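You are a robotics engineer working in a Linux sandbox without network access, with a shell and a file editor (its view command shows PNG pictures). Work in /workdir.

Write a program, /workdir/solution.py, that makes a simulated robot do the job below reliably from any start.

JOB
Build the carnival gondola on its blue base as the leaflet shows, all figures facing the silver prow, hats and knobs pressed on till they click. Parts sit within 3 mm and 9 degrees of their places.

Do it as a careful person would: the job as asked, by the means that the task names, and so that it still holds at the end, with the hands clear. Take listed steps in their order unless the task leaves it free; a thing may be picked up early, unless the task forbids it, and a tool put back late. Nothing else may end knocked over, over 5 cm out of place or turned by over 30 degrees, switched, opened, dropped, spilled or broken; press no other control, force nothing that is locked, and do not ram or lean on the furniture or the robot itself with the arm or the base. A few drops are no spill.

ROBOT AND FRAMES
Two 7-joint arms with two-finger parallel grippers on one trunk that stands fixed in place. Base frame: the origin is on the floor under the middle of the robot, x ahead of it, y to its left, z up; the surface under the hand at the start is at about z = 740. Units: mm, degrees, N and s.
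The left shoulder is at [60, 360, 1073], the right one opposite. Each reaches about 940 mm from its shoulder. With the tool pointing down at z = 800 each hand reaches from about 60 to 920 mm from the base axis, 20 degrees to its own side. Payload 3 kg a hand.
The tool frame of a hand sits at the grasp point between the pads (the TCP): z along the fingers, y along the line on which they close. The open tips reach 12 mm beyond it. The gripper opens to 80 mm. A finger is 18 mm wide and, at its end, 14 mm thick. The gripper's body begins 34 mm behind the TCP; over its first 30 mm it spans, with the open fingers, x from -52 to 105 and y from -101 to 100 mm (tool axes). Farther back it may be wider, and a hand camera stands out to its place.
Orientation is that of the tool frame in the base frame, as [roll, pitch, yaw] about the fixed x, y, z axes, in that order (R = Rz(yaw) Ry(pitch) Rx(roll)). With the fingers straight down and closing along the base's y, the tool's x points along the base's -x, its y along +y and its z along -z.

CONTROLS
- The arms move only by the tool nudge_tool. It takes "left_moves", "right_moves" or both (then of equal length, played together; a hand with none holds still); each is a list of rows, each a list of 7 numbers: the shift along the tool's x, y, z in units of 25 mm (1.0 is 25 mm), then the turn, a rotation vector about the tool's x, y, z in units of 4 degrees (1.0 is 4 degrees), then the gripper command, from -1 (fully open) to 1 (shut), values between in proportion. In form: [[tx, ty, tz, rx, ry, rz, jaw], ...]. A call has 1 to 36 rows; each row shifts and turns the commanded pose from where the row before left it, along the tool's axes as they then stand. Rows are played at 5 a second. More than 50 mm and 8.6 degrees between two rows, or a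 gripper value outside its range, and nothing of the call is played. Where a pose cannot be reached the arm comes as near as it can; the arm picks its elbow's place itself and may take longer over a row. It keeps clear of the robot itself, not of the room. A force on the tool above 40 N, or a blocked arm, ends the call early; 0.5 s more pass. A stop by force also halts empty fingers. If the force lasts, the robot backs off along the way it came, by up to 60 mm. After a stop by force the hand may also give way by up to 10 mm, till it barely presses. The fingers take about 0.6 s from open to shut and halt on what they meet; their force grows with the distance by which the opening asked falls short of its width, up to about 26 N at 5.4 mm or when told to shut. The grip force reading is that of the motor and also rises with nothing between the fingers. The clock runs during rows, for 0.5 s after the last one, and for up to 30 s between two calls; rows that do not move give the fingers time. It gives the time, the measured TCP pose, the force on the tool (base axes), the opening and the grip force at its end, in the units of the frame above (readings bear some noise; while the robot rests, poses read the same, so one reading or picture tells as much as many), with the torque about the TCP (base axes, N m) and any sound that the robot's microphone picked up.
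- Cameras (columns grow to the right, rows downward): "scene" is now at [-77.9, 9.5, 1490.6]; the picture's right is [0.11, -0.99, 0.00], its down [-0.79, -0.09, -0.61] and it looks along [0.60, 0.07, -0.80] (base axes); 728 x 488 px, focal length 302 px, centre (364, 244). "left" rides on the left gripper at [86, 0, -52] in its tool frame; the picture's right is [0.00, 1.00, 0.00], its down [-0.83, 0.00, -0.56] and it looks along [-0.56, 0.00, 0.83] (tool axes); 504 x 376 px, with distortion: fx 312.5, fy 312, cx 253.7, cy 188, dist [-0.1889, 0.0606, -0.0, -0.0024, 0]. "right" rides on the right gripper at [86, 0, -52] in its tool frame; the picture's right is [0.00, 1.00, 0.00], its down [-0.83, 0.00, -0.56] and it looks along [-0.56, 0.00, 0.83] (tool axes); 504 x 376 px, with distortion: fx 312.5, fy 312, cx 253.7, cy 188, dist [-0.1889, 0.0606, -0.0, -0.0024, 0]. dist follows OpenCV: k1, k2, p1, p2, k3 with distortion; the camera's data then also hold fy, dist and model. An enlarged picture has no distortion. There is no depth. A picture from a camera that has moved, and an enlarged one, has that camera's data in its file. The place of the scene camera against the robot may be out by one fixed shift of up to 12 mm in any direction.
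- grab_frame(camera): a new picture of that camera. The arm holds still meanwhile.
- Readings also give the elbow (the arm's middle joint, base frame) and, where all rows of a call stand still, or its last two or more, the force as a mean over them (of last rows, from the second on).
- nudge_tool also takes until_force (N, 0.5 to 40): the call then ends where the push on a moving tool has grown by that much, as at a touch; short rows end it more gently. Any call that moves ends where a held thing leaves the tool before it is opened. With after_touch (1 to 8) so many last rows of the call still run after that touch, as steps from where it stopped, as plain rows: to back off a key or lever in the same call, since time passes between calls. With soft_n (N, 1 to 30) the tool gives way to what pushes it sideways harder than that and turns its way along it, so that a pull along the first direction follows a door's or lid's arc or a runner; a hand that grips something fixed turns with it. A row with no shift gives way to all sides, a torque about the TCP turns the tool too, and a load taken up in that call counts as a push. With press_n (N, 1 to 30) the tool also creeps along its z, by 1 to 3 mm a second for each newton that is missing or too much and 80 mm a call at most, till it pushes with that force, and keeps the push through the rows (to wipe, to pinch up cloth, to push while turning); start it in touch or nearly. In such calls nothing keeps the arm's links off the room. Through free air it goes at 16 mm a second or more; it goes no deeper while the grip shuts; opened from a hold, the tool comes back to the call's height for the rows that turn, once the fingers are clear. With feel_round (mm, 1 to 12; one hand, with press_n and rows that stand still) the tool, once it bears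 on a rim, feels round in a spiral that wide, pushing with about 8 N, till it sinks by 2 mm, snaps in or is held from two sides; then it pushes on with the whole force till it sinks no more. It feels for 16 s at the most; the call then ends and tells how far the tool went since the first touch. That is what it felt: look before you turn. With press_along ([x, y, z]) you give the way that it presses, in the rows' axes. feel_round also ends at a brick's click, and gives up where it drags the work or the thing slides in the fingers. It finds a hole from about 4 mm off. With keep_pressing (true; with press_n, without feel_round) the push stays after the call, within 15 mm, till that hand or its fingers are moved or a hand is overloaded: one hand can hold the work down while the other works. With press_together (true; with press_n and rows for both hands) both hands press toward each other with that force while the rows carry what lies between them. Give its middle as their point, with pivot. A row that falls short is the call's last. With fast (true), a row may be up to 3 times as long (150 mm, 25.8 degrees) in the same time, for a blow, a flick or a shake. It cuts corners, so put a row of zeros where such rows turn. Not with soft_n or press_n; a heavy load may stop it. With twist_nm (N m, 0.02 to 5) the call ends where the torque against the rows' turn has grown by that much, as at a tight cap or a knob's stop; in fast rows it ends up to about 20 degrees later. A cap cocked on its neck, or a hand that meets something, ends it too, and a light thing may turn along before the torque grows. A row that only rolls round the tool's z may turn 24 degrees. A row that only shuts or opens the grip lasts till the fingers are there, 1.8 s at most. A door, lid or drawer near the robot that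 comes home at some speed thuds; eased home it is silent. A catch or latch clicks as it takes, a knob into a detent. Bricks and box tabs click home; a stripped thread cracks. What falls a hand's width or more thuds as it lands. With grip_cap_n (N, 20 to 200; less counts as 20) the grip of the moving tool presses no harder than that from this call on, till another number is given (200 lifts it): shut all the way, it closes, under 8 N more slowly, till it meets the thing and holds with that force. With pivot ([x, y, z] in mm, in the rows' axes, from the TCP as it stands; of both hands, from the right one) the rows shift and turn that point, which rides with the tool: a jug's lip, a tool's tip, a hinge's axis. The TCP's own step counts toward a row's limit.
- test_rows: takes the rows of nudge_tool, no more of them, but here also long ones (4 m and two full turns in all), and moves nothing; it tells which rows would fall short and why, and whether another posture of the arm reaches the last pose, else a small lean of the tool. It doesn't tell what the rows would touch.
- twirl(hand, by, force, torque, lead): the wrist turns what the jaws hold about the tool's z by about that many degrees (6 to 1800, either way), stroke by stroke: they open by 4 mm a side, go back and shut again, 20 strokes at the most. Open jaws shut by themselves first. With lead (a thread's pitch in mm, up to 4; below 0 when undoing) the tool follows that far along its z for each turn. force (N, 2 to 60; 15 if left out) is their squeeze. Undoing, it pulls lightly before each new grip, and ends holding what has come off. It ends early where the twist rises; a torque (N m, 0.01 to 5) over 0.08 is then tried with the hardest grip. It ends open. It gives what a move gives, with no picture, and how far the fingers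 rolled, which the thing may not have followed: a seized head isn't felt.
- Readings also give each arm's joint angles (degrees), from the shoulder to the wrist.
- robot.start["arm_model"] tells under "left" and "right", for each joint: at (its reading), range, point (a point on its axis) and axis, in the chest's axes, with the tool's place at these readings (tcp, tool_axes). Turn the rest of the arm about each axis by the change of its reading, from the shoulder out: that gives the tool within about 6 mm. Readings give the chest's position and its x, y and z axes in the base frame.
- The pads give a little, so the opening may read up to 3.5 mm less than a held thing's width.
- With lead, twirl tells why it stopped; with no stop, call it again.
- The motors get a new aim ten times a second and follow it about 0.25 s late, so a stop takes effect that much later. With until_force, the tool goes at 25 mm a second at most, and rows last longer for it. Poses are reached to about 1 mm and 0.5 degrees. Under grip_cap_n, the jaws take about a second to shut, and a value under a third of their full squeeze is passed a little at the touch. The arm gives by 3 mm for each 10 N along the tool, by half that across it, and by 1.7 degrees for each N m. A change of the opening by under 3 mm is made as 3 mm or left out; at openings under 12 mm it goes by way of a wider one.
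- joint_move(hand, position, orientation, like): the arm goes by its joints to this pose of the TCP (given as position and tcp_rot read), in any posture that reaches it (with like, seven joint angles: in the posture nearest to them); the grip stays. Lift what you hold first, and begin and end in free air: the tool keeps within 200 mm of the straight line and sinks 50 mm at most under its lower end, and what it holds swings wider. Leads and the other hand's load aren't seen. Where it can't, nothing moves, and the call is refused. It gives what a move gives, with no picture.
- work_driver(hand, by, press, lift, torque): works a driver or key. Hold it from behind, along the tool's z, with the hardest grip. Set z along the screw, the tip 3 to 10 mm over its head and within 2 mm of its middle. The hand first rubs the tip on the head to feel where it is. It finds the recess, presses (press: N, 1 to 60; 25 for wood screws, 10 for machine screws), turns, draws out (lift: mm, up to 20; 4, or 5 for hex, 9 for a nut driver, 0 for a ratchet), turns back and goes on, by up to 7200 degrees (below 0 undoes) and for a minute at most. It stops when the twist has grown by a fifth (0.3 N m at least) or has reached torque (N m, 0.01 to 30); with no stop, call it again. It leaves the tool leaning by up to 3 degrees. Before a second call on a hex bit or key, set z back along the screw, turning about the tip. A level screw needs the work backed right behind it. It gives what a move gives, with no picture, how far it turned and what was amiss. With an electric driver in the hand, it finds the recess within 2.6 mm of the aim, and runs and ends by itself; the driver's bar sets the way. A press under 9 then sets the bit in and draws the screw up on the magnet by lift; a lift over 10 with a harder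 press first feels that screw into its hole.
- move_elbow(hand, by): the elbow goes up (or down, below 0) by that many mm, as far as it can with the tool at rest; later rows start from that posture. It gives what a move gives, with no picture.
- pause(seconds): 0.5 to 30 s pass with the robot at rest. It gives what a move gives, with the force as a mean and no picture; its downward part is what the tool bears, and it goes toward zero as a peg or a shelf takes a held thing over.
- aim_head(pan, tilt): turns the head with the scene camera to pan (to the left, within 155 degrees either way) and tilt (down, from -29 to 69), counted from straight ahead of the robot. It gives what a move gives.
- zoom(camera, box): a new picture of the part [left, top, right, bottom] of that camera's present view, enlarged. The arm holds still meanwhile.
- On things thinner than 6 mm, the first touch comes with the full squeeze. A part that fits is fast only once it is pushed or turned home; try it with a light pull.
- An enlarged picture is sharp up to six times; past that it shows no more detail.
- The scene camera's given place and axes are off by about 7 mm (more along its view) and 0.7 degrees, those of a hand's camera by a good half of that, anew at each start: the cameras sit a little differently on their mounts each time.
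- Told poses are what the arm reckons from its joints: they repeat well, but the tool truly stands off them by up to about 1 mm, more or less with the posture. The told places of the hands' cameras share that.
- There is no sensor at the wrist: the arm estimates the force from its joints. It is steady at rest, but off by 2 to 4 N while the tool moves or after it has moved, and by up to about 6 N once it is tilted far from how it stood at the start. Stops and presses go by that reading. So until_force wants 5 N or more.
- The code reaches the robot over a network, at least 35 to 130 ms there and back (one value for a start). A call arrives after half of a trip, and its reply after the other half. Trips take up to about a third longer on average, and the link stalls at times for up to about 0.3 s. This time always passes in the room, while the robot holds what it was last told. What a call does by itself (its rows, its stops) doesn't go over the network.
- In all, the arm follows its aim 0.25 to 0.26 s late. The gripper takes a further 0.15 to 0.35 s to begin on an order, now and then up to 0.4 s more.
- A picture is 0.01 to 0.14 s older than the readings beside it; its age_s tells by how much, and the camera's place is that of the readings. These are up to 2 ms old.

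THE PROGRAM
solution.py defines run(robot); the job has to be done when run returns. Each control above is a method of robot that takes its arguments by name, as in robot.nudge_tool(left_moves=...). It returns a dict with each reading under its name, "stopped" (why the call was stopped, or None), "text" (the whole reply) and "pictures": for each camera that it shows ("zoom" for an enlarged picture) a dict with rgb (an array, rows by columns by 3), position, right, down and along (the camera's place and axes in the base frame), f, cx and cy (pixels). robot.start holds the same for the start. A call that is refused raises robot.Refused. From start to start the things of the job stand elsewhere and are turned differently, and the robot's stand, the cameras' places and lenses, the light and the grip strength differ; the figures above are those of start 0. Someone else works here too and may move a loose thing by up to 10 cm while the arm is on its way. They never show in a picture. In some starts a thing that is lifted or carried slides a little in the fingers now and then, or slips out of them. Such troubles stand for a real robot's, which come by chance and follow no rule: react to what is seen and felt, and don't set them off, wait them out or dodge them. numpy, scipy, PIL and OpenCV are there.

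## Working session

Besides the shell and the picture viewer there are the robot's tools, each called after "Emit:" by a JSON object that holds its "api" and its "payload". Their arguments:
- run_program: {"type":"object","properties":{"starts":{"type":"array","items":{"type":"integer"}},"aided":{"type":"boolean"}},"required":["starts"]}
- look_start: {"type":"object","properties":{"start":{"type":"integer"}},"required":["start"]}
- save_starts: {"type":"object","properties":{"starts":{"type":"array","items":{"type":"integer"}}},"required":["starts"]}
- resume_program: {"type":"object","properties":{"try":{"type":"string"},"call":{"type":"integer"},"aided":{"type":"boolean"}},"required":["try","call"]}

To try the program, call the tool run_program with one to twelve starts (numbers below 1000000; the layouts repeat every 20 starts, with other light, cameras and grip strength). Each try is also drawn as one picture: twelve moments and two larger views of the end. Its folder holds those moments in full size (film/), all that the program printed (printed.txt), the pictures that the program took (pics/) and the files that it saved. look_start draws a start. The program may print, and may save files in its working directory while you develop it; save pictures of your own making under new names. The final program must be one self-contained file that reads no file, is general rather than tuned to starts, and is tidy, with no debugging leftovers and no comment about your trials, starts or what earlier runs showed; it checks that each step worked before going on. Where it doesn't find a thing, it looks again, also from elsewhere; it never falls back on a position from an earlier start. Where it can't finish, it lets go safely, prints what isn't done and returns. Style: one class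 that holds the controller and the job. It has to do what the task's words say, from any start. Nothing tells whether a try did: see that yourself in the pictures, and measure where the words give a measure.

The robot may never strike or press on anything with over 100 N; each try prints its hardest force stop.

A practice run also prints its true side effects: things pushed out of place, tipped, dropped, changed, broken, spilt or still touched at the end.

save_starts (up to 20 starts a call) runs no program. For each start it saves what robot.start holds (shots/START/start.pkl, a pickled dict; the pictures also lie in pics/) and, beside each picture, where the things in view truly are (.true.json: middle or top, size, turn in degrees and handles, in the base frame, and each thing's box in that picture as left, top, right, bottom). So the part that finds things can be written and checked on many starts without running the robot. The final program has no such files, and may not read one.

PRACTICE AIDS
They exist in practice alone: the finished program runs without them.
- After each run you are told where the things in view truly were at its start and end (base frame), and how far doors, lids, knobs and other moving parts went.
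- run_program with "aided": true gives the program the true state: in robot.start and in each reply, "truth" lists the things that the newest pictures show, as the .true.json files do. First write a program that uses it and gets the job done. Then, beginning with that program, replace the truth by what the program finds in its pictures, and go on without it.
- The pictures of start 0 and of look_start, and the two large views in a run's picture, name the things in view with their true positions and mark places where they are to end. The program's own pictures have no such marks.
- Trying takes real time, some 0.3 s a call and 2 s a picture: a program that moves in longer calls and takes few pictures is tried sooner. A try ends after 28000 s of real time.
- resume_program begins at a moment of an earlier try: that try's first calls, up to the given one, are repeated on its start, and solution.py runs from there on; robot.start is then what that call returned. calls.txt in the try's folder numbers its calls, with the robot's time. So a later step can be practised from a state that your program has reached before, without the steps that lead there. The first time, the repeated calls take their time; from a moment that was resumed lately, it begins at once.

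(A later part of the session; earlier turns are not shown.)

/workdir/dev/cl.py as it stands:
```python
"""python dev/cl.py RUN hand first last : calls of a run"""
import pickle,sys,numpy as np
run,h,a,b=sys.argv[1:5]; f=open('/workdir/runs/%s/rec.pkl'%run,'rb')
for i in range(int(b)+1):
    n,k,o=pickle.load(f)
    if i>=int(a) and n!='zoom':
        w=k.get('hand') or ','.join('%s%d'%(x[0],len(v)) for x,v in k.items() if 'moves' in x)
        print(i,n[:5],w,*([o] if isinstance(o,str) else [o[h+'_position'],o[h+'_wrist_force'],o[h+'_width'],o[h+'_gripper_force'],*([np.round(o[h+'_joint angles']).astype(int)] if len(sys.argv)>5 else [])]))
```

```bash
cd /workdir && sed -n 520,1023p src/6_job.py
```

```text
        picks = [(effort + grip.cost + 3 * abs(tool[2, 1]), slant(carry @ tool), hand, tool, grip)
                 for hand in self.hands
                 for effort, (tool, grip) in zip(self.effort(hand, [tool for tool, _ in holds], outer), holds)]
        chosen = Record(cost=30)
        for cost, least, hand, tool, grip in sorted(picks, key=lambda pick: pick[0] + pick[1]):
            start = cost + least < chosen.cost - 0.15 and self.room(tool, grip, outer, inner)
            if not start or cost + least + start.cost > chosen.cost - 0.15:
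                continue
            hold = inv(start.tool) @ part.pose
            tools = goals @ inv(hold)
            costs = cost + start.cost + self.effort(hand, tools, inner)
            for k in np.argsort(costs):
                end = costs[k] < chosen.cost - 0.1 and self.room(tools[k], grip, inner)
                if end and costs[k] + end.cost < chosen.cost:
                    chosen = Record(cost=costs[k] + end.cost, hand=hand, hold=hold, grip=grip,
                                    opening=start.opening, release=end.opening, goal=goals[k])
        return chosen if chosen.cost < 30 else None

    def plan_direct(self, part):
        return self.plan(part, self.goals(part), fitting_holds(part))

    def free_places(self, part):
        """Places on the board with room round them, the roomiest first."""
        top = self.base.pose[2, 3] - 16
        heights = relief(self.things(part), 0, self.table)
        room = cv2.distanceTransform(np.uint8(heights < top + 1), cv2.DIST_L2, 3)
        places = apply(self.base.pose, grid(20, 340, 100, 0) + [0, -90, -16])
        remoteness = np.linalg.norm(places - [560, 0, top], axis=1)
        worth = np.minimum(height_at(room, places) - part.mesh.radius, 110) - remoteness / 10
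        chosen = []
        for place in places[np.argsort(-worth)]:
            if len(chosen) < 2 and all(np.linalg.norm(place - other) > 200 for other in chosen):
                chosen.append(place)
        return chosen

    def set_aside(self, part, pose):
        """Poses in which a part, tilted as in this pose, just touches the board at free places."""
        turned = frame(pose[:3, :3]) @ shift(*-part.mesh.middle)
        height = 0.7 - apply(turned, part.mesh.corners)[:, 2].min()
        return np.array([shift(*place + height * UP) @ turn(z=way) @ turned
                         for place in self.free_places(part) for way in range(0, 360, 30)])

    def plan_upright(self, part):
        """A way to stand a part on its foot at a free place."""
        return part.name not in HOLDERS and self.plan(part, self.set_aside(part, np.eye(4)), fitting_holds(part))

    def plan_haul(self, part):
        """A way to lay a part at a free place, turned so that it can be gripped better."""
        options = []
        for pose in self.set_aside(part, part.pose):
            laid = Record(**{**vars(part), "pose": pose})
            onward = self.plan_direct(laid) or self.plan_upright(laid)
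            if onward:
                options.append((onward.cost, pose[None]))
        holds = hauling_holds(part)
        plans = (self.plan(part, goals, holds) for _, goals in sorted(options, key=lambda option: option[0]))
        return next(filter(None, plans), None)

    def plan_clear(self, part):
        """A way to get a part away from what is round it."""
        return self.plan(part, self.set_aside(part, part.pose), hauling_holds(part, range(-60, 61, 10)))

    def approaches(self, hand, part, holds, outer, inner):
        """Plans for those of the holds on a part that a hand can take."""
        efforts = self.effort(hand, [tool for tool, _ in holds], outer) if holds else []
        for effort, (tool, grip) in zip(efforts, holds):
            room = effort < 4 and self.room(tool, grip, outer, inner)
            if room:
                yield Record(cost=effort + grip.cost + room.cost, hand=hand, hold=inv(room.tool) @ part.pose, grip=grip,
                             opening=room.opening, release=room.opening, goal=part.pose)

    def meeting(self, lifting, seating, heights):
        """The easiest pose of a part before the base in which both hands can hold it, or None."""
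        place = shift(self.base.pose[0, 3] - 90, 0, self.table + 200)
        poses = place @ ATTITUDES @ lifting.hold
        sides = [(poses @ inv(plan.hold))[:, 1:3, 2] * [plan.hand.side, 1] for plan in (lifting, seating)]
        poses = poses[np.all(np.hstack(sides) < 0.2, axis=1)]
        costs, joints = 0, []
        for plan in (lifting, seating):
            tools = poses @ inv(plan.hold)
            posture, awkward = postures(plan.hand.arm, tools)
            low = np.maximum(sunk(heights, tools, PALM_PROBES[::5]), arm_sunk(heights, plan.hand.arm, posture)) > -20
            costs += np.where(low, np.inf, awkward + postures(plan.hand.arm, tools @ shift(z=-APART), posture)[1])
            joints += [plan.hand.arm, posture]
        room = arm_gaps(*joints, with_hands=False)
        costs += np.where(room < 10, np.inf, 20 / room.clip(1))
        return poses[costs.argmin()] if costs.min() < 8 else None

    def plan_handover(self, part):
        """A way to lift a part as it lies and to pass it to the other hand, which can then seat it."""
        outer, inner = self.reliefs(), self.reliefs(part)
        seated = [Record(**{**vars(part), "pose": goal}) for goal in self.goals(part)[::1 + part.symmetry // 5]]
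        holds, pairs = hauling_holds(part), []
        for hand in self.hands:
            seatings = [plan for end in seated
                        for plan in self.approaches(hand.other, end, fitting_holds(end), inner, inner)]
            pairs += itertools.product(self.approaches(hand, part, holds, outer, inner), seatings)
        options, heights = [], self.obstacles(part)
        for lifting, seating in sorted(pairs, key=lambda pair: pair[0].cost + pair[1].cost):
            if len(options) < 25 and fingers_apart(lifting, seating):
                room = hands_gap(lifting, seating)
                if room > 3:
                    options.append((lifting.cost + seating.cost + 15 / min(room, 16), lifting, seating))
        for _, lifting, seating in sorted(options, key=lambda option: option[0]):
            lifting.goal, lifting.onward = self.meeting(lifting, seating, heights), seating
            if lifting.goal is not None:
                return lifting
        return None

    # handling

    def goals(self, part):
        return np.array(spins(part, part.parent.pose @ part.seat))

    def withdraw(self, hand, way, *legs):
        """Takes the hand one way, to distances from where it is, each with the mm for a row."""
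        if not self.glide(hand, *((shift(*distance * way) @ hand.aim, mm) for distance, mm in legs)):
            raise RuntimeError(self.reading["stopped"])

    def grasp(self, part, plan, way, distance):
        """Brings the fingers round a part from a distance that way, and shuts them."""
        hand = plan.hand
        feel = 2.5 * (plan.grip.slack < 2)
        tool = shift(*-feel * way) @ part.pose @ inv(plan.hold)
        legs = (distance - 8, 4), (4 + feel, 4), (0, 1.2)
        if not self.glide(hand, *((shift(*left * way) @ tool, mm) for left, mm in legs), until_force=9):
            if gap(hand.aim, tool)[0] > 3 + feel:
                self.withdraw(hand, way, (distance, 4))
                raise RuntimeError(f"the fingers met something beside the {part.name}")
            self.withdraw(hand, way, (0.6, 1))
        opening = hand.jaw
        self.set_jaw(hand, 0)
        print("   grip", self.width(hand), plan.grip.width, pv(inv(tool) @ self.tool(hand)))  #D
        pushed_aside = abs((inv(tool) @ self.tool(hand))[1, 3]) > 3
        if pushed_aside or not 0.55 * plan.grip.width < self.width(hand) < plan.grip.width + 2.5:
            self.set_jaw(hand, opening)
            self.withdraw(hand, way, (distance, 4))
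            raise RuntimeError(f"the fingers missed the {part.name}")
        hand.load, hand.hold, part.clicked = part, inv(self.tool(hand)) @ part.pose, False

    def pick(self, part, plan):
        hand, tool = plan.hand, part.pose @ inv(plan.hold)
        height = max(apply(part.pose, part.mesh.corners)[:, 2].max() + 22 - tool[2, 3], 30)
        part.measured = False
        hand.tried.append(tool)
        self.set_jaw(hand, plan.opening)
        self.travel(hand, shift(z=height) @ tool)
        view, guess = self.picture(hand, around(part, 5)), body_at(part, part.pose)
        fit([view, *part.views], [(guess, leeway([2, 2, 0.4], 2))], [([old], STAND) for old in part.views],
            reaches=np.geomspace(2.5, 0.25, 8))
        print("   pregrasp", round(likeness([view], part, guess.pose), 2), middle_of(guess) - middle_of(part))  #D
        SHOW([view], [guess], "pre")  #D
        if likeness([view], part, guess.pose) < FAINTLY:
            raise RuntimeError(f"the {part.name} is not where it was")
        part.pose = nearest_spin(part, guess.pose, part.pose)
        self.grasp(part, plan, UP, height)
        self.withdraw(hand, UP, (18, 3), (height + 10, 10))

    def hand_over(self, part, lifting):
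        """Passes a held part to the other hand and seats it with that."""
        giver, taker, seating = lifting.hand, lifting.hand.other, lifting.onward
        tool = lifting.goal @ inv(seating.hold)
        self.park(taker)
        self.set_jaw(taker, seating.grip.width + SPARE)
        self.travel(giver, lifting.goal @ inv(giver.hold))
        self.travel(taker, tool @ shift(z=-APART))
        try:
            self.glide(taker, (tool @ shift(z=-70), 12), (tool @ shift(z=-40), 5))
            if self.size_up([giver, taker], part, 9) < FAINTLY:
                raise RuntimeError(f"the {part.name} does not sit in the fingers as it should")
            giver.hold = inv(self.tool(giver)) @ inv(taker.drift) @ part.pose
            part.pose = self.tool(giver) @ giver.hold
            self.grasp(part, seating, -(part.pose @ inv(seating.hold))[:3, 2], 40)
            self.release(giver, lifting.grip.width + SPARE, -giver.aim[:3, 2])
            self.withdraw(giver, -giver.aim[:3, 2], (APART - 30, 15))
        finally:
            self.withdraw(taker, -taker.aim[:3, 2], (60 if taker.load else APART - 40, 12))
        self.park(giver)
        self.insert(part, seating)

    def watch(self, hand, part, goal):
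        """Takes the other hand to where it sees a held part and its seat from another side. Returns the eyes."""
        mouth = apply(goal, part.depth * UP)
        foot = part.mesh.skin[part.mesh.skin[:, 2] < 30][:30]
        points = np.vstack([apply(shift(z=part.depth + 8) @ goal, foot), apply(part.pose, foot), mouth + circle(6, 2)])

        def drawback(eye):
            aside = (1 - (unit((eye - mouth)[:2]) @ hand.aim[:2, 1]) ** 2) ** 2
            return (5 * self.blocked(eye, points) + 3 * aside + 8 * max(0, 0.4 - broadside(part, eye))
                    + np.linalg.norm(eye - mouth) / 250)

        rises, distances = (16, 23, 31, 40), (240, 310, 380, 450)
        try:
            return [hand, self.take_stand([hand.other], mouth + 10 * UP, rises, distances, drawback)]
        except (RuntimeError, self.robot.Refused):
            print("   no observer", repr(__import__("sys").exc_info()[1]))  #D
            if not hand.load:
                raise
            return [hand]

    def size_up(self, eyes, part, slack, *parents):
        """Measures a part at the first hand's fingers, and its parent in the same pictures. Returns its likeness."""
        hand, tool, before = eyes[0], self.tool(eyes[0]), part.pose
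        fingers = self.gripper(hand)[:2]
        joint = np.vstack([apply(part.pose, circle(14, part.depth)),
                           *(apply(parent.pose @ part.seat, circle(14, part.depth - 12)) for parent in parents)])
        whole = np.r_[joint, around(part, 6 + part.mesh.radius / 8), apply(tool, oblong(24, self.width(hand) + 30, 0))]
        regions = [whole, joint] if parents and 27 < part.mesh.radius < 100 else [whole]
        shots = [[self.picture(eye, region, 1.0 if eye is hand else 1.5) for region in regions] for eye in eyes]
        views, stands = sum(shots, []), [(group, leeway(1.5, 0.15)) for group in shots[1:]]
        if stands:
            fit(shots[1], [], stands, lambda view: [*fingers, *parents], np.geomspace(3, 0.8, 4))
        wide, density = [group[0] for group in shots], 1.5 * density_for(part)
        poses = [tool @ turn(y=swing) @ inv(tool) @ before for swing in np.linspace(-3, 3, 13) * slack]
        ranked = seek(wide, part, poses, grid(1 / density, slack, 2, slack) @ tool[:3, :3].T, density)
        _, pose = best(fitted(wide, part, ranked, 2) + fitted(wide, part, [(0, before)], 1))
        part.pose = nearest_spin(part, pose, before)
        sway = leeway(2, 3 if part.clicks else [0.25, 0.25, 0.6])
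        loose = [(part, leeway(2, 3))] + [(parent, sway) for parent in parents]
        fit(views, loose, stands, lambda view: fingers, np.geomspace(2.5, 0.2, 9))
        eyes[-1].drift = views[-1].camera @ inv(self.camera(eyes[-1]))
        if hand.load:
            hand.hold = inv(tool) @ part.pose
        print("   size_up %.2f" % likeness(wide, part, part.pose), np.array([[edge_match(v, b) for v in views] for b in (part, *parents)]).ravel(), "moved", pv(inv(before) @ part.pose), "drift", apply(eyes[-1].drift, tool[:3, 3]) - tool[:3, 3],  #D
              *(x for parent in parents for x in ("rel", pv(inv(nearest_spin(part, parent.pose @ part.seat, part.pose)) @ part.pose), "par", pv(inv(part.parent.pose @ part.seat) @ parent.pose @ part.seat))))  #D
        SHOW(views, [part, *parents] + fingers, "%.2f" % likeness(wide, part, part.pose))  #D
        if stands and any(max(edge_match(view, parent) for view in views) < 0.35 for parent in parents):
            part.parent.done, part.parent.measured = part.parent is self.base, False
            raise RuntimeError(f"the {part.parent.name} is not where it was")
        return likeness(wide, part, part.pose)

    def insert(self, part, plan):
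        """Lowers a held part onto its seat under both cameras, lets go, and looks whether it sits there."""
        hand, parent = plan.hand, body_at(part.parent, part.parent.pose)

        def above(height):
            goal = nearest_spin(part, parent.pose @ part.seat, plan.goal)
            return goal @ shift(z=height) @ inv(hand.hold)

        def still_to_go():
            return (inv(parent.pose @ part.seat) @ part.pose)[2, 3]

        self.travel(hand, above(part.depth + 20))
        for _ in range(4):
            eyes = self.watch(hand, part, plan.goal)
            if self.size_up(eyes, part, 9, parent) < FAINTLY:
                raise RuntimeError(f"the {part.name} does not sit in the fingers as it should")
            self.glide(hand, (above(part.depth + 14), 3), (above(part.depth + 7), 2), until_force=10)
            self.size_up(eyes, part, 4, parent)
            parent.pose = BIAS(_) @ parent.pose  #D
            self.glide(hand, (above(part.depth + 3), 1), (above(-0.5), 1), until_force=9)
            print("   in", round(still_to_go(), 2), pv(inv(above(0)) @ self.tool(hand)), self.reading[hand.name + "_wrist_force"])  #D
            if still_to_go() < 3.2:
                break
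            self.glide(hand, (above(part.depth + 16), 3))
            parent.pose = part.parent.pose
        else:
            raise RuntimeError(f"the {part.name} does not go in")
        self.release(hand, plan.release, UP)
        part.pose = nearest_spin(part, parent.pose @ part.seat, part.pose)
        part.seated = self.size_up(eyes, part, 4, parent) > FAIRLY and is_seated(part, parent)
        print("   DONE" if part.seated else "   NOT DONE", part.name, "%.2f %.1f" % offset_from(part, part.pose, parent.pose @ part.seat), "t", self.reading["t"])  #D

    def press(self, part):
        """Presses on top of a part with a fingertip, harder each time, till it clicks."""
        top, reliefs = apply(part.pose, part.mesh.corners[:, 2].max() * UP), self.reliefs(part, part.parent)
        tools = [shift(*top) @ turn(z=way) @ DOWN @ shift(0, -5.5, -12) for way in range(0, 360, 15)]
        cramp = (8 + sunk(reliefs[7], tools, np.r_[PALM_PROBES, finger_probes(0)])).clip(0)
        options = [(-cost - sum(gap(hand.aim, tool)) / 100, hand, tool)
                   for hand in self.hands for cost, tool in zip(cramp + self.effort(hand, tools, reliefs), tools)]
        _, hand, tool = best(options)
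        part.measured = False
        self.travel(hand, shift(z=18) @ tool)
        self.set_jaw(hand, 0)
        self.glide(hand, (shift(z=4) @ tool, 3), (shift(z=-0.5) @ tool, 1), until_force=8)
        print("   touch", hand.name, pv(inv(tool) @ self.tool(hand)), self.reading[hand.name + "_wrist_force"])  #D
        for force in (12, 19, 25, 30):
            x, y, z = (inv(self.tool(hand)) @ tool)[:3, 3]
            if not part.clicked and z > -4:
                rows = [[x / 125, y / 125, 0, 0, 0, 0, 1]] * 5
                self.note(self.robot.nudge_tool(**{hand.name + "_moves": rows}, press_n=force))
                print("   press", force, part.clicked, pv(inv(tool) @ self.tool(hand)), self.reading[hand.name + "_wrist_force"])  #D
        hand.aim = self.tool(hand)
        self.withdraw(hand, UP, (4, 1), (28, 6))

    def release(self, hand, opening, way):
        hand.load = None
        self.set_jaw(hand, opening)
        self.withdraw(hand, way, (10, 2.5), (28, 6))

    def set_down(self, part, plan):
        hand, tool = plan.hand, plan.goal @ inv(plan.hand.hold)
        self.travel(hand, shift(z=25) @ tool)
        self.glide(hand, (shift(z=6) @ tool, 3), (shift(z=-2) @ tool, 1), until_force=6)
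        self.release(hand, plan.release, UP)
        part.measured = False

    def let_go(self, hand):
        """Sets down what the hand holds at a free place."""
        part = hand.load
        if part:
            goals = np.vstack([self.set_aside(part, pose) for pose in (part.pose, DOWN @ hand.hold)])
            reliefs, opening = self.reliefs(), min(round(self.width(hand)) + SPARE, 80)
            rises = (4 + sunk(reliefs[7], goals @ inv(hand.hold), np.r_[PALM_PROBES, finger_probes(opening)])).clip(0)
            goals[:, 2, 3] += rises
            costs = self.effort(hand, goals @ inv(hand.hold), reliefs) + rises / 5
            self.set_down(part, Record(hand=hand, goal=goals[costs.argmin()], release=opening))

    def choose(self, part):
        """The plan and the action for the next move of a part. It may change roles with one that is just like it.

        A detour that has been taken twice gives way to the other one."""
        twins = [other for other in self.parts if other.measured and not other.done and alike(other.mesh, part.mesh)]
        detours = sorted([(self.plan_haul, self.set_down), (self.plan_handover, self.hand_over)],
                         key=lambda detour: part.moves.count(detour[0].__name__) // 2)
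        for planner, action in ((self.plan_direct, self.insert), (self.plan_upright, self.set_down), *detours,
                                (self.plan_clear, self.set_down)):
            for twin in twins:
                part.pose, part.views, twin.pose, twin.views = twin.pose, twin.views, part.pose, part.views
                plan = planner(part)
                if plan:
                    part.moves.append(planner.__name__)
                    print("PLAN", part.name, planner.__name__[5:], plan.hand.name, round(plan.cost, 2), plan.opening, plan.release, "tilts",  #D
                          [round(angle((pose @ inv(plan.hold))[:3, 2], -UP)) for pose in (part.pose, plan.goal)], "call", self.robot.n)  #D
                    return plan, action
        part.measured = False
        raise RuntimeError(f"there is no way to grip the {part.name}")

    def add(self, part):
        """Takes a part to its seat, or to where it can be gripped for that."""
        for hand in self.hands:
            self.let_go(hand)
        self.current = part
        self.locate([part])
        self.place_riders(part)
        part.seated = is_seated(part, part.parent)
        if not part.seated:
            plan, action = self.choose(part)
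            self.pick(part, plan)
            action(part, plan)
        if part.seated and part.clicks and not part.clicked:
            self.press(part)
        part.done = part.seated and (part.clicked or not part.clicks)

    def side_views(self, points, enlarged):
        """Views of points on the base from over its two near corners."""
        middle = apply(self.base.pose, [0, 20, 65])
        for side in (-1, 1):
            sight = self.base.pose[:3, :3] @ [0.45 * side, -1, 1]
            hand = self.take_stand(self.hands, middle, (35, 45, 55), (360,), lambda eye: angle(eye - middle, sight) / 5)
            yield self.picture(hand, points, enlarged)

    def check_base(self):
        """Looks whether the base has been pushed. If so, all that stands on its board has gone along."""
        for hand in self.hands:
            self.let_go(hand)
        before, pose = self.base.pose, self.measure_base(list(self.side_views(around(self.base, 20), 1.0)))
        pose[2, 3] = before[2, 3]
        if np.any(np.greater(gap(before, pose), (2.5, 0.8))):
            carried = [part for part in self.parts
                       if part.pose is not None and height_at(self.ground(part), middle_of(part)) > self.table + 5]
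            self.set_base(pose)
            for part in carried:
                part.pose, part.measured = self.base.pose @ inv(before) @ part.pose, False
            print("   BASE MOVED", gap(before, pose))  #D

    def review(self):
        """Looks the gondola over from two sides. A part that is not to be seen on it no longer counts as done."""
        views = list(self.side_views(apply(self.base.pose, np.r_[oblong(320, 110, 0), oblong(320, 110, 115)]), 2.5))
        for part in reversed(self.parts):
            if part.done and not any(other.done for other in self.parts if other.parent is part):
                rankings = [seek([view], part, [part.pose], grid(1, 4, 4, 1), density_for(part)) for view in views]
                scores = [best(fitted([view], part, ranked, 1))[0] for view, ranked in zip(views, rankings)]
                print("   review", part.name, np.array(scores))  #D
                part.done, part.measured = max(scores) > FAIRLY, False
        SHOW(views, [part for part in self.parts if part.done] + [self.base])  #D

    def attempt(self, step, *arguments):
        """Takes a step and tells whether it went without trouble."""
        try:
            step(*arguments)
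        except (RuntimeError, self.robot.Refused) as trouble:
            print("Trouble:", trouble)
            return False
        return True

    def add_all(self):
        """Adds the parts in their order, with several tries for each, and goes back to any that has come off."""
        tries = dict.fromkeys([part.name for part in self.parts], 12)
        while True:
            due = [part for part in self.parts
                   if part.parent.done and not part.done and part.searches < 3 and tries[part.name]]
            if not due:
                break
            if due[0] is not self.current:
                for hand in self.hands:
                    hand.tried = []
            tries[due[0].name] -= 1
            if not self.attempt(self.add, due[0]):
                self.attempt(self.check_base)
        self.current = None
        for hand in self.hands:
            self.attempt(self.let_go, hand)

    def build(self):
        for _ in range(3):
            if not self.base.done:
                self.attempt(self.get_ready)
        if self.base.done:
            self.attempt(self.locate, self.parts)
            self.add_all()
            self.attempt(self.review)
            self.add_all()
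        for hand in self.hands:
            self.attempt(self.park, hand)
        missing = [part.name for part in self.parts if not part.done]
        print("Not in place: " + ", ".join(missing) if missing else "The gondola is built.")


def is_seated(part, parent):
    """Whether a part is on its seat. Hats and knobs may sway a little with what they sit on."""
    mouth = shift(z=part.depth)
    found, wanted = part.pose @ mouth, nearest_spin(part, parent.pose @ part.seat, part.pose) @ mouth
    sway, lean = (7, 9) if part.clicks else (2.7, 6)
    return np.linalg.norm((found - wanted)[:3, 3] / [sway, sway, 2.7]) < 1 and gap(found, wanted)[1] < lean


def alike(one, other):
    return np.array_equal(one.corners, other.corners) and np.array_equal(one.paints, other.paints)


def repeats(hand, tool):
    """How often a hand has been in about this pose for the present part. A retry should differ."""
    return sum(np.all(np.less(gap(tool, earlier), (25, 20))) for earlier in hand.tried)


def handy(tool, roll):
    """Whether a tool points down well enough and closes level to within so many degrees."""
    return tool[2, 2] < -np.cos(np.radians(68)) and abs(tool[2, 1]) < np.sin(np.radians(roll))


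def slant(tool):
    return (angle(tool[:3, 2], -UP) / 40) ** 2


def fitting_holds(part):
    """Poses of the tool, each with its grip, with which a part can be put on its seat."""
    up = part.pose[2, :3]
    level = np.degrees(np.arctan2(up[1], up[0])) * (abs(up[2]) < 0.996)
    return [(part.pose @ shift(*grip.point) @ turn(z=way) @ DOWN @ turn(y=lean) @ shift(z=-2.6), grip)
            for grip in part.grips for way in grip.ways or level + np.arange(0, 360, 15)
            for lean in np.arange(-grip.lean, grip.lean + 1, 7.5)]


def hauling_holds(part, leans=(0, -20, 20, -40, 40)):
    """Poses of the tool, each with its grip, that take a part from above however it lies; if need be, over a brim."""
    cloud, weight = apply(part.pose, probes(part.mesh, 1.5)), apply(part.pose, part.mesh.skin.mean(0))
    over_brim = cloud[cloud[:, 2] > cloud[:, 2].min() + 2]
    return pinches(part, cloud, weight, leans) or pinches(part, over_brim, weight, leans)


def pinches(part, cloud, weight, leans):
    """Holds on the widest places of a cloud of points, near its weight."""
    holds = []
    for way in range(0, 180, 10):
        axes = shift(*weight) @ turn(z=way)
        points = apply(inv(axes), cloud)
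        for x in grid(6, min(0.7 * part.mesh.radius, 50), 0, 0)[:, 0]:
            between = points[np.abs(points[:, 0] - x) < 8]
            if len(between) < 20:
                continue
            (_, low, bottom), (_, high, top) = between.min(0), between.max(0)
            one, other = (between[np.abs(between[:, 1] - y) < 0.6][:, ::2] for y in (low, high))
            skew = np.linalg.norm(one[:, None] - other, axis=2).min() / (high - low)
            tip = max(min(one[:, 1].mean(), other[:, 1].mean()) - 9, bottom + 1, top - 38)
            slack = min(one[:, 1].max(), other[:, 1].max()) - 2 - tip
            askance = max(abs(one[:, 0].mean() - x), abs(other[:, 0].mean() - x))
            pointed = 10 / (2 + min(np.ptp(one[:, 0]), np.ptp(other[:, 0])))
            if skew < 0.5 and slack > 0:
                pinch = grip(None, round(high - low), None, 0, slack, 8 * skew + abs(x) / 30 + askance / 6 + pointed)
                holds += [(axes @ shift(x, (low + high) / 2, tip) @ turn(z=flip) @ on_tips(lean), pinch)
                          for flip in (0, 180) for lean in leans]
    return holds


@functools.lru_cache
def on_tips(lean):
    """The pose of a leaning tool whose fingertips stand at the origin."""
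    tool = DOWN @ turn(y=lean)
    corners = apply(tool, FINGER.corners)
    lowest = corners[:, 2].min()
    return shift(-corners[corners[:, 2] < lowest + 2, 0].mean(), 0, -lowest) @ tool


def nearest_spin(part, pose, other):
    """Of the poses in which a part looks the same, the one that is least turned from another."""
    between = pose[:3, :3].T @ other[:3, :3]
    way = np.degrees(np.arctan2(between[1, 0] - between[0, 1], between[0, 0] + between[1, 1]))
    step = 360 / part.symmetry
    return pose @ turn(z=way if part.symmetry == ROUND else step * round(way / step))


def run(robot):
    GondolaBuilder(robot).build()
```

```bash
cd /workdir && cat dev/cases.py; python dev/cl.py 033_start244 right 284 302; ls runs/033_start244
```

```text
CAP=2500
BIASED={}
CASES={247:(None,{'seat':[(40,65,0,'thin')]}),244:(None,{'seat':[(40,65,0,'thin')]})}
285 nudge r11 [477.1, 93.7, 789.9] [-3.4, -0.5, 2.6] 13.4 0.0
286 nudge r2 [477.1, 93.7, 789.9] [-3.6, -0.7, 2.4] 6.4 32.9
287 nudge r9 [476.9, 93.7, 830.0] [-3.4, 0.3, -1.4] 6.4 32.6
288 joint left [476.9, 93.8, 829.9] [-3.6, 0.5, -1.0] 6.4 33.6
289 joint left [477.0, 93.8, 830.0] [-3.9, 0.3, -0.2] 6.4 33.7
290 nudge r4 [477.3, 93.3, 875.9] [-3.3, -0.9, -1.0] 6.4 32.8
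291 joint right [466.0, 121.9, 875.8] [-2.5, -1.3, -0.3] 6.4 33.3
292 joint right [454.9, 151.4, 876.2] [-2.7, 0.6, 2.0] 6.4 33.3
293 joint right [443.1, 179.6, 875.1] [-1.8, -0.6, 1.8] 6.4 33.2
294 nudge r8 [443.3, 180.2, 790.5] [-1.0, -0.8, 3.4] 6.4 32.8
295 nudge r2 [443.2, 180.1, 789.4] [-1.2, -0.7, 3.1] 60.5 0.1
296 nudge r2 [442.5, 179.8, 836.1] [-2.2, 0.1, 1.7] 60.5 0.1
297 joint right [496.9, 24.0, 1028.4] [0.0, 0.2, -2.0] 60.5 0.1
298 nudge r2 [496.7, 24.2, 1028.7] [0.0, 0.0, -1.8] 80.1 0.1
299 pause  [496.7, 24.1, 1028.7] [0.0, 0.1, -1.9] 80.1 0.0
301 joint right [496.1, -60.4, 1028.7] [-0.3, 2.0, -0.2] 80.1 0.1
302 pause  [496.1, -60.1, 1028.7] [-0.4, 2.2, -0.2] 80.1 0.0
calls.txt
film
film.png
log.txt
pics
printed.txt
rec.pkl
recog
show
solution.py
```

```bash
cd /workdir && cat dev/main.py; sed -n 1,200p runs/033_start244/log.txt | cut -c1-220 | grep -n -i "seat\|Trouble\|PLAN\|sabot" | head -60; sed -n 285,300p runs/033_start244/calls.txt | cut -c1-300
```

```text
_N=[0]; os.makedirs('show',exist_ok=True)
def SHOW(views,bodies,label=''):
    ims=[]
    for v in views:
        sc=min(376/v.size[1],700/v.size[0]); im=cv2.resize(np.clip(v.rgb[:,:,::-1]*1.3,0,255).astype(np.uint8),None,fx=sc,fy=sc,interpolation=cv2.INTER_AREA)
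        for b,c in zip(bodies,[(0,255,0),(255,255,0),(255,0,255),(255,0,255)]+[(0,255,0)]*20):
            for p in ((outline(v,b,400)[1]+.5)*sc-.5).round().astype(int): im[min(p[1],im.shape[0]-1),min(p[0],im.shape[1]-1)]=c
        ims.append(np.pad(im[::-1,::-1],[(0,377-im.shape[0]),(0,2),(0,0)]))
    im=np.ascontiguousarray(np.hstack(ims)); _N[0]+=1
    cv2.putText(im,'%d %s %s'%(_N[0],bodies[0].name,label),(3,370),0,.6,(0,255,255),1); cv2.imwrite('show/%03d_%s.png'%(_N[0],bodies[0].name.replace(' ','')),im)
_START=int(os.getcwd().split('start')[-1]) if 'start' in os.getcwd() else -1
_R=np.random.default_rng(abs(_START))
def BIAS(k):
    if k>=BIASED.get(_START,(0,0))[1] or _START not in BIASED: return np.eye(4)
    a=_R.uniform(0,6.3); d=BIASED[_START][0]*np.array([np.cos(a),np.sin(a)]); print('   bias',d); return shift(*d)
def sabotage(j,todo):
    """dev: lets a part fall after it is picked. todo: name -> (height, tilt, roll) at a free place, or ('seat', height, dx, dy), or a list of such"""
    pick=j.pick; todo={k:v if isinstance(v,list) else [v] for k,v in todo.items()}
    def g(part,plan):
        if todo.get(part.name) and todo[part.name][0][0]=='hull':
            s=todo[part.name].pop(0); hull=j.parts[0]; old=[(p,p.pose) for p in j.parts]; hull.measured=False
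            j.locate([hull]); P=j.plan_direct(hull); pick(hull,P); P.goal=j.base.pose@hull.seat@shift(s[1],s[2],s[4])@turn(z=s[3]); j.set_down(hull,P)
            for p,x in old: p.pose=x
            print('Trouble: SABOTAGE hull')
        if todo.get(part.name) and len(todo[part.name][0])==4 and todo[part.name][0][0]!='seat' and todo[part.name][0][3]=='thin':
            old=part.grips; part.grips=old[:1]; plan=j.plan_direct(part) or j.plan_upright(part); part.grips=old
        pick(part,plan); hand=plan.hand
        if not todo.get(part.name): return
        s=todo[part.name].pop(0)
        if s[0]=='belief':
            C=j.base.pose@shift(s[1],s[2])@turn(z=s[3])@inv(j.base.pose); j.set_base(C@j.base.pose); plan.goal=C@plan.goal
            for p in j.parts:
                if p is not part and p.pose is not None and apply(p.pose,p.mesh.corners)[:,2].min()>j.table+5: p.pose=C@p.pose
            print('Trouble: SABOTAGE belief'); return
        if s[0]=='seat': tool=shift(s[2],s[3],part.depth+s[1])@j.goals(part)[0]@inv(hand.hold) if 0 else shift(s[2],s[3],part.depth+s[1])@plan.goal@inv(hand.hold)
        elif s[0]=='here': tool=shift(s[2],s[3],s[1])@hand.aim
        else:
            T=np.array([shift(*p+s[0]*UP)@turn(z=w)@DOWN@turn(y=s[1])@turn(x=s[2]) for p in j.free_places(part)[:1] for w in range(10,360,40)])
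            tool=T[postures(hand.arm,T)[1].argmin()]
        j.travel(hand,tool); hand.load=None; j.set_jaw(hand,60); j.forget(part); raise RuntimeError('SABOTAGE '+part.name)
    j.pick=g
_recognise=recognise
def recognise(views,part,reach,ground):
    a=[Record(**{**{k:x for k,x in vars(v).items() if k not in('packed','eye','grippers')},'scene':[body_at(b,b.pose) for b in v.scene if b.pose is not None]}) for v in views],part.name,part.pose,reach,ground
    r=_recognise(views,part,reach,ground)
    if r[0]<CLEARLY or r[1][2,2]<.97:
        os.makedirs('recog',exist_ok=True); pickle.dump((*a,r),open('recog/%03d_%s.pkl'%(len(os.listdir('recog')),part.name.replace(' ','')),'wb'))
    return r
def run(robot):
    sys.stdout=open('log.txt','w',buffering=1); cv2.setNumThreads(1)
    j=GondolaBuilder(Rec(robot)); only,todo=CASES.get(_START,(None,{}))
    sabotage(j,todo)
    if only:
        add=j.add; j.add=lambda p:add(p) if p.name in only else None
    note=j.note
    def capped(r):
        if time.process_time()>CAP: raise KeyboardInterrupt('CPU CAP')
        note(r)
    j.note=capped
    try: j.build()
    except (Exception,KeyboardInterrupt): traceback.print_exc(file=sys.stdout)
    print('END not done:',[p.name for p in j.parts if not p.done and (not only or p.name in only)],'t',j.reading['t'],'cpu %.0f'%time.process_time())
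    sys.stdout=sys.__stdout__; print(' '*3000)
9:   spot seat [0.74]
24:   inspect seat 2 0.9 [437.86 119.34 749.74   0.05   0.26   6.22] 
34:PLAN hull direct left 0.03 70 70 tilts [1, 0] call 113
42:PLAN curl direct right 0.43 24 24 tilts [15, 15] call 141
54:PLAN comb direct right 0.03 24 24 tilts [2, 0] call 195
62:PLAN seat direct left 0.4 53 53 tilts [0, 0] call 229
64:Trouble: the seat is not where it was
66:   inspect seat 2 0.21 [458.46  89.69 754.53  15.91  13.54 176.16] 
67:   inspect seat 3 0.17 [ 455.2    92.4   753.03  -21.08   -1.08 -173.57] 
68:   spot seat [0.04 0.79]
69:   inspect seat 2 0.94 [488.7   96.08 749.76  -0.07   0.38   5.09] 
70:PLAN seat direct left 0.39 53 53 tilts [0, 0] call 279
75:Trouble: SABOTAGE seat
77:   spot seat [0.05 0.08 0.08 0.06 0.04 0.03 0.42 0.41 0.28 0.38 0.06]
78:   inspect seat 2 0.3 [628.89 -45.3  795.46 -97.82 100.02  43.21] 
79:   inspect seat 3 0.24 [629.26 -44.4  793.32 -95.7   97.78  45.68] 
80:   spot seat [0.05 0.08 0.08 0.06 0.04 0.03 0.43 0.28 0.06]
81:   inspect seat 2 0.37 [643.43 -46.62 817.51 166.3   -4.24 -61.68] 
82:   inspect seat 3 0.25 [616.03 -28.36 805.49  -0.24 133.24  -4.07] 
83:   spot seat [0.05 0.04 0.06 0.12 0.13 0.13 0.29 0.3  0.32 0.34]
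84:   spot seat [0.07 0.   0.   0.07 0.   0.03 0.56 0.25 0.5  0.46 0.36]
85:   inspect seat 2 0.38 [624.35 -39.58 799.75   0.7  128.68 123.97] 
86:   inspect seat 3 0.3 [608.95 -18.07 797.36 119.87   1.95 130.23] 
87:   spot seat [0.08 0.09 0.05 0.1  0.07 0.07 0.72]
88:   inspect seat 2 0.21 [598.98  58.54 816.13 119.81  10.18 120.8 ] 
89:   inspect seat 3 0.16 [ 634.47   33.79  815.67 -105.01   99.75   51.88] 
90:   spot seat [0.   0.   0.   0.08 0.06 0.  ]
91:   spot seat [0.08 0.07 0.08 0.09 0.45 0.09 0.92]
92:   inspect seat 2 0.45 [623.85 -59.21 809.84 -92.24  94.66  48.74] 
93:   inspect seat 3 0.33 [650.36 -34.91 812.96  -3.55 -93.32   0.02] 
94:   spot seat [0.05 0.06 0.05 0.06 0.05 0.06 0.81]
95:   inspect seat 2 0.33 [647.37 -50.54 810.54 155.68  -3.81 -85.58] 
96:   inspect seat 3 0.25 [647.12 -38.64 805.25 156.08  -4.49 -84.98] 
97:   spot seat [0.   0.01 0.01 0.01 0.01 0.01]
98:   spot seat [0.05 0.18 0.04 0.32 0.14 0.33 0.41]
99:   spot seat [0.   0.27 0.24 0.51 0.05 0.1 ]
100:   inspect seat 2 0.07 [ 724.08 -326.78  767.56   85.35   25.85   35.34] 
101:   inspect seat 3 0.04 [ 729.42 -332.69  752.17   49.74   12.13   39.42] 
102:   spot seat [0.   0.02 0.04 0.05 0.01 0.51 0.32 0.87]
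103:   inspect seat 2 0.31 [616.74 -29.11 793.31  -1.88 122.01   1.11] 
104:   inspect seat 3 0.36 [606.42 -35.78 810.34   0.11 127.16  -4.89] 
105:Trouble: the seat is not to be seen
107:   spot seat [0.04 0.07 0.05 0.05 0.04 0.04 0.46 0.43 0.29 0.36 0.08]
108:   inspect seat 2 0.1 [ 646.29  -31.99  796.6  -150.92    8.64   61.78] 
109:   inspect seat 3 0.25 [608.96 -44.93 784.77  70.35   3.15 162.32] 
110:   spot seat [0.04 0.07 0.05 0.05 0.04 0.04 0.43 0.29 0.36 0.08]
111:   inspect seat 2 0.31 [ 623.12  -21.52  809.57  -29.51 -151.25   58.32] 
112:   inspect seat 3 0.24 [617.42 -60.28 811.71 -92.39  98.2   37.94] 
113:   spot seat [0.07 0.05 0.04 0.1  0.07 0.04 0.91]
114:   inspect seat 2 0.33 [622.   -43.51 795.98 -94.46  96.63  46.77] 
115:   inspect seat 3 0.27 [622.74 -35.63 784.67  -0.4    5.57 178.51] 
116:   spot seat [0.   0.02 0.1  0.01 0.26 0.1 ]
117:   spot seat [0.06 0.   0.32 0.15 0.01 0.05 0.55 0.38 0.45 0.5 ]
118:   inspect seat 2 0.44 [622.17 -41.37 797.95 -96.78  98.5   45.48] 
119:   inspect seat 3 0.38 [624.97 -41.87 797.87 -96.46  98.48  45.16] 
120:   spot seat [0.   0.01 0.07 0.07 0.01 0.05 0.52]
121:   inspect seat 2 0.12 [ 610.15  103.31  853.03 -175.93   12.49   -9.7 ] 
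122:   inspect seat 3 0.12 [ 625.76   82.41  803.05   23.75  -41.43 -171.43] 
123:   spot seat [0.08 0.05 0.07 0.07 0.01 0.01 0.38 0.32 0.26]
124:   spot seat [0.12 0.04 0.07 0.07 0.06 0.06 0.7 ]
285 467.0 s nudge_tool
286 468.4 s nudge_tool
287 470.8 s nudge_tool
288 472.8 s joint_move
289 474.8 s joint_move
290 476.2 s nudge_tool
291 478.3 s joint_move
292 480.4 s joint_move
293 482.8 s joint_move
294 484.9 s nudge_tool
295 486.5 s nudge_tool
296 487.7 s nudge_tool
297 489.9 s joint_move
298 491.2 s nudge_tool
299 492.4 s pause
300 492.5 s zoom
```

```bash
cd /workdir && cat dev/rec.py
```

```text
import pickle,time,os,sys,traceback
np.set_printoptions(precision=2,suppress=True,linewidth=220)
def pv(T): return np.r_[T[:3,3],np.degrees(Rotation.from_matrix(T[:3,:3]).as_rotvec())]
class Rec:
    """records all calls; pictures are kept as PNG bytes"""
    def __init__(s,robot):
        s._r=robot; s.start=robot.start; s.Refused=robot.Refused; s._f=open('rec.pkl','wb'); s.n=0; s._put('start',{},robot.start)
    def _put(s,name,kw,o):
        if isinstance(o,dict):
            o=dict(o); o['pictures']={k:dict(p,rgb=cv2.imencode('.png',np.asarray(p['rgb'],np.uint8),[cv2.IMWRITE_PNG_COMPRESSION,1])[1]) for k,p in (o.get('pictures') or {}).items()}
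        pickle.dump((name,kw,o),s._f); s._f.flush()
    def __getattr__(s,name):
        def call(**kw):
            s.n+=1
            try: o=getattr(s._r,name)(**kw)
            except s.Refused as e: s._put(name,kw,str(e)); print('   REFUSED',s.n,name,e); raise
            s._put(name,kw,o); s.last=o
            extra=[l for l in o['text'].split('\n') if l and not l.startswith(('left_','right_','chest','head','t:','stops so far')) and 'joints allow' not in l] if name!='zoom' else []
            if extra: print('   #',s.n,name,extra)
            return o
        return call
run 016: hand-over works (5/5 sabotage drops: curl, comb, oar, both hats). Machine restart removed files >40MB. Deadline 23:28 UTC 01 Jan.
run 017 (10 unaided, 55 min): 7 ok; fails 46 (pole caught by gripper at knob), 52, 55 (comb comes out after release; arms meet with far park)
run 026: 8/10; 116: lantern holder really at x=311 not 300 -> finger pushed board 7mm; park/travel recursion; 119: no clear way (IK from default seed). Plan: fix holder, follow_base, repeats>=2 inf
[ctx8] holder fixed, follow/park, check_base, feel_in (experiment run 027: BIASED in dev/cases.py; 'belief' sabotage)
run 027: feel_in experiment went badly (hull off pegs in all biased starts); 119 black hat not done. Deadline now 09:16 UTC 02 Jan
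feel_round REJECTED (tips hull off pegs). TODO: parent check in insert, riders, re-seat hull, black hat between base and leaflet (027_start119) no grip
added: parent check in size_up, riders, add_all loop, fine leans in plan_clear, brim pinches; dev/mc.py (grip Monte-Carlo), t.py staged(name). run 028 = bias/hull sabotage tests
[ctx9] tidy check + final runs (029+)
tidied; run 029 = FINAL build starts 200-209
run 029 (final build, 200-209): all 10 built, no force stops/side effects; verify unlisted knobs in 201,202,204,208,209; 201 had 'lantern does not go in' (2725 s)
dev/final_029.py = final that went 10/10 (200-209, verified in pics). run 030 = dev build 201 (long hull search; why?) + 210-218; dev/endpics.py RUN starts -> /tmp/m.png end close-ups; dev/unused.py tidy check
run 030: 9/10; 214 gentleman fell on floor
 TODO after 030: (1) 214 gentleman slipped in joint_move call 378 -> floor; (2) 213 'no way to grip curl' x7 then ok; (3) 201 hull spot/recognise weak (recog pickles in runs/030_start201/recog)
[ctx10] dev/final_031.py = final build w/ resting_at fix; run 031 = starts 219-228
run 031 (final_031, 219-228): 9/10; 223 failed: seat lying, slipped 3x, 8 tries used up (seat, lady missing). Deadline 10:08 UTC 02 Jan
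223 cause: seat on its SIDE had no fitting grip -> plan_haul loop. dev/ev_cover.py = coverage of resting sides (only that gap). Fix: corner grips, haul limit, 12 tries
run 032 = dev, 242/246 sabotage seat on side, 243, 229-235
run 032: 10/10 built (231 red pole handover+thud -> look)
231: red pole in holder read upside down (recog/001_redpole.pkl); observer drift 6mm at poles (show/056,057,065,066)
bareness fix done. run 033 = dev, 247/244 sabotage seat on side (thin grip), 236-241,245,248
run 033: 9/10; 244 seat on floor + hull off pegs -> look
```

```bash
cd /workdir && cat dev/sum.sh; sh dev/sum.sh 033 2>&1 | cut -c1-260 | head -120
```

```text
#!/bin/sh
# dev/sum.sh RUNNO : one-line-per-event summary of the logs
cd /workdir/runs
for d in $1_start*; do echo "== $d"; python - $d/log.txt <<'P'
import sys,re
L=open(sys.argv[1]).read().split('\n'); o=[]; ins=0; cur=''
for l in L:
    s=l.strip()
    if s.startswith('PLAN'):
        ins=0; cur=re.split(' (direct|upright|haul|handover|clear)',s)[0][5:]
        if 'direct' not in s: o.append('['+s[5:].split(' tilts')[0]+']')
    elif s.startswith('in '): ins+=1
    elif s.startswith('DONE'):
        w=s.split()
        if ins>1 or float(w[-4])>2.3 or float(w[-3])>3: o.append('%s x%d'%(s,ins))
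    elif s.startswith('size_up'):
        m=[float(x) for x in re.search(r'moved \[(.*?)\]',s).group(1).split()]
        if float(s.split()[1])<.62 or max(map(abs,m[:3]))>2.5 or max(map(abs,m[3:5]))>3.2: o.append('su %s %s %s'%(cur,s.split()[1],[round(x,1) for x in m]))
    elif s.startswith(('Trouble','NOT DONE','END','REFUSED','no observer','Traceback')) or 'Error' in s: o.append(s[:170])
    elif s.startswith('#') and 'snap' not in s and 'as much as was asked' not in s: o.append(s[:170])
print(' | '.join(o))
P
done
== 033_start236
DONE lantern 0.35 0.9 t 512.3 x2 | su first knob 0.54 [-0.2, -0.4, -1.2, 0.5, -0.5, -0.0] | NOT DONE first knob 1.99 1.1 t 1007.0 | [second knob haul right 2.55 40 34] | END not done: [] t 1178.8 cpu 237
== 033_start237
DONE oar 2.03 2.4 t 837.8 x3 | [first knob haul right 4.38 32 39] | Trouble: the first knob is not where it was | [first knob haul right 4.25 32 39] | [second knob haul right 3.79 37 37] | END not done: [] t 1305.3 cpu 282
== 033_start238
[second knob haul right 3.23 37 37] | DONE second knob 2.23 4.2 t 1001.5 x1 | END not done: [] t 1040.8 cpu 154
== 033_start239
DONE oar 1.88 2.6 t 871.8 x2 | [second knob haul left 2.82 34 34] | END not done: [] t 1187.5 cpu 261
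== 033_start240
# 293 joint_move ['heard: thud, thud', 'stopped (right hand): the held thing left the tool; the commanded pose is now the measured one'] | Trouble: the lantern slipped out of the fingers | [lantern haul left 3.65 56 68] | Trouble: the fingers met something bes
== 033_start241
# 442 nudge_tool ['stopped in row 5 (right hand): the held thing left the tool; the commanded pose is now the measured one'] | Trouble: the gondolier slipped out of the fingers | [gondolier upright right 4.43 37 43] | [first knob haul right 4.74 43 37] | [seco
== 033_start244
su curl 0.52 [-3.5, -0.1, -0.7, 0.3, 2.4, 0.7] | su curl 0.53 [-0.0, -0.0, 0.0, -0.0, 0.0, -0.1] | su curl 0.94 [4.1, -0.2, -6.1, -0.1, -2.9, -0.0] | su curl 0.99 [2.0, -1.0, 2.7, -0.7, 1.7, 0.0] | DONE curl 0.53 1.1 t 282.7 x2 | Trouble: the seat is not where
== 033_start245
[gondolier upright left 3.89 37 37] | su blue pole 0.92 [1.0, 2.0, 3.4, -0.1, -0.1, 3.8] | NOT DONE blue pole 3.64 0.2 t 991.0 | [second knob haul right 3.69 38 38] | END not done: [] t 1218.3 cpu 219
== 033_start247
Trouble: the hull is not where it was | Trouble: SABOTAGE seat | REFUSED 463 joint_move it found no way there; nothing moved | # 464 nudge_tool ['left hand out of reach, approached as far as the arm can: row 8 (row 8: the arm would meet the other arm; short by
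== 033_start248
su hull 0.96 [0.6, 0.3, -6.0, -0.2, -2.1, 0.2] | DONE oar 1.94 2.1 t 1205.0 x4 | su blue pole 0.74 [-0.1, -0.0, 10.7, 0.1, 0.1, -0.1] | Trouble: the blue pole does not go in | [first knob haul right 4.65 45 39] | [second knob haul right 3.41 38 38] | END not d
```

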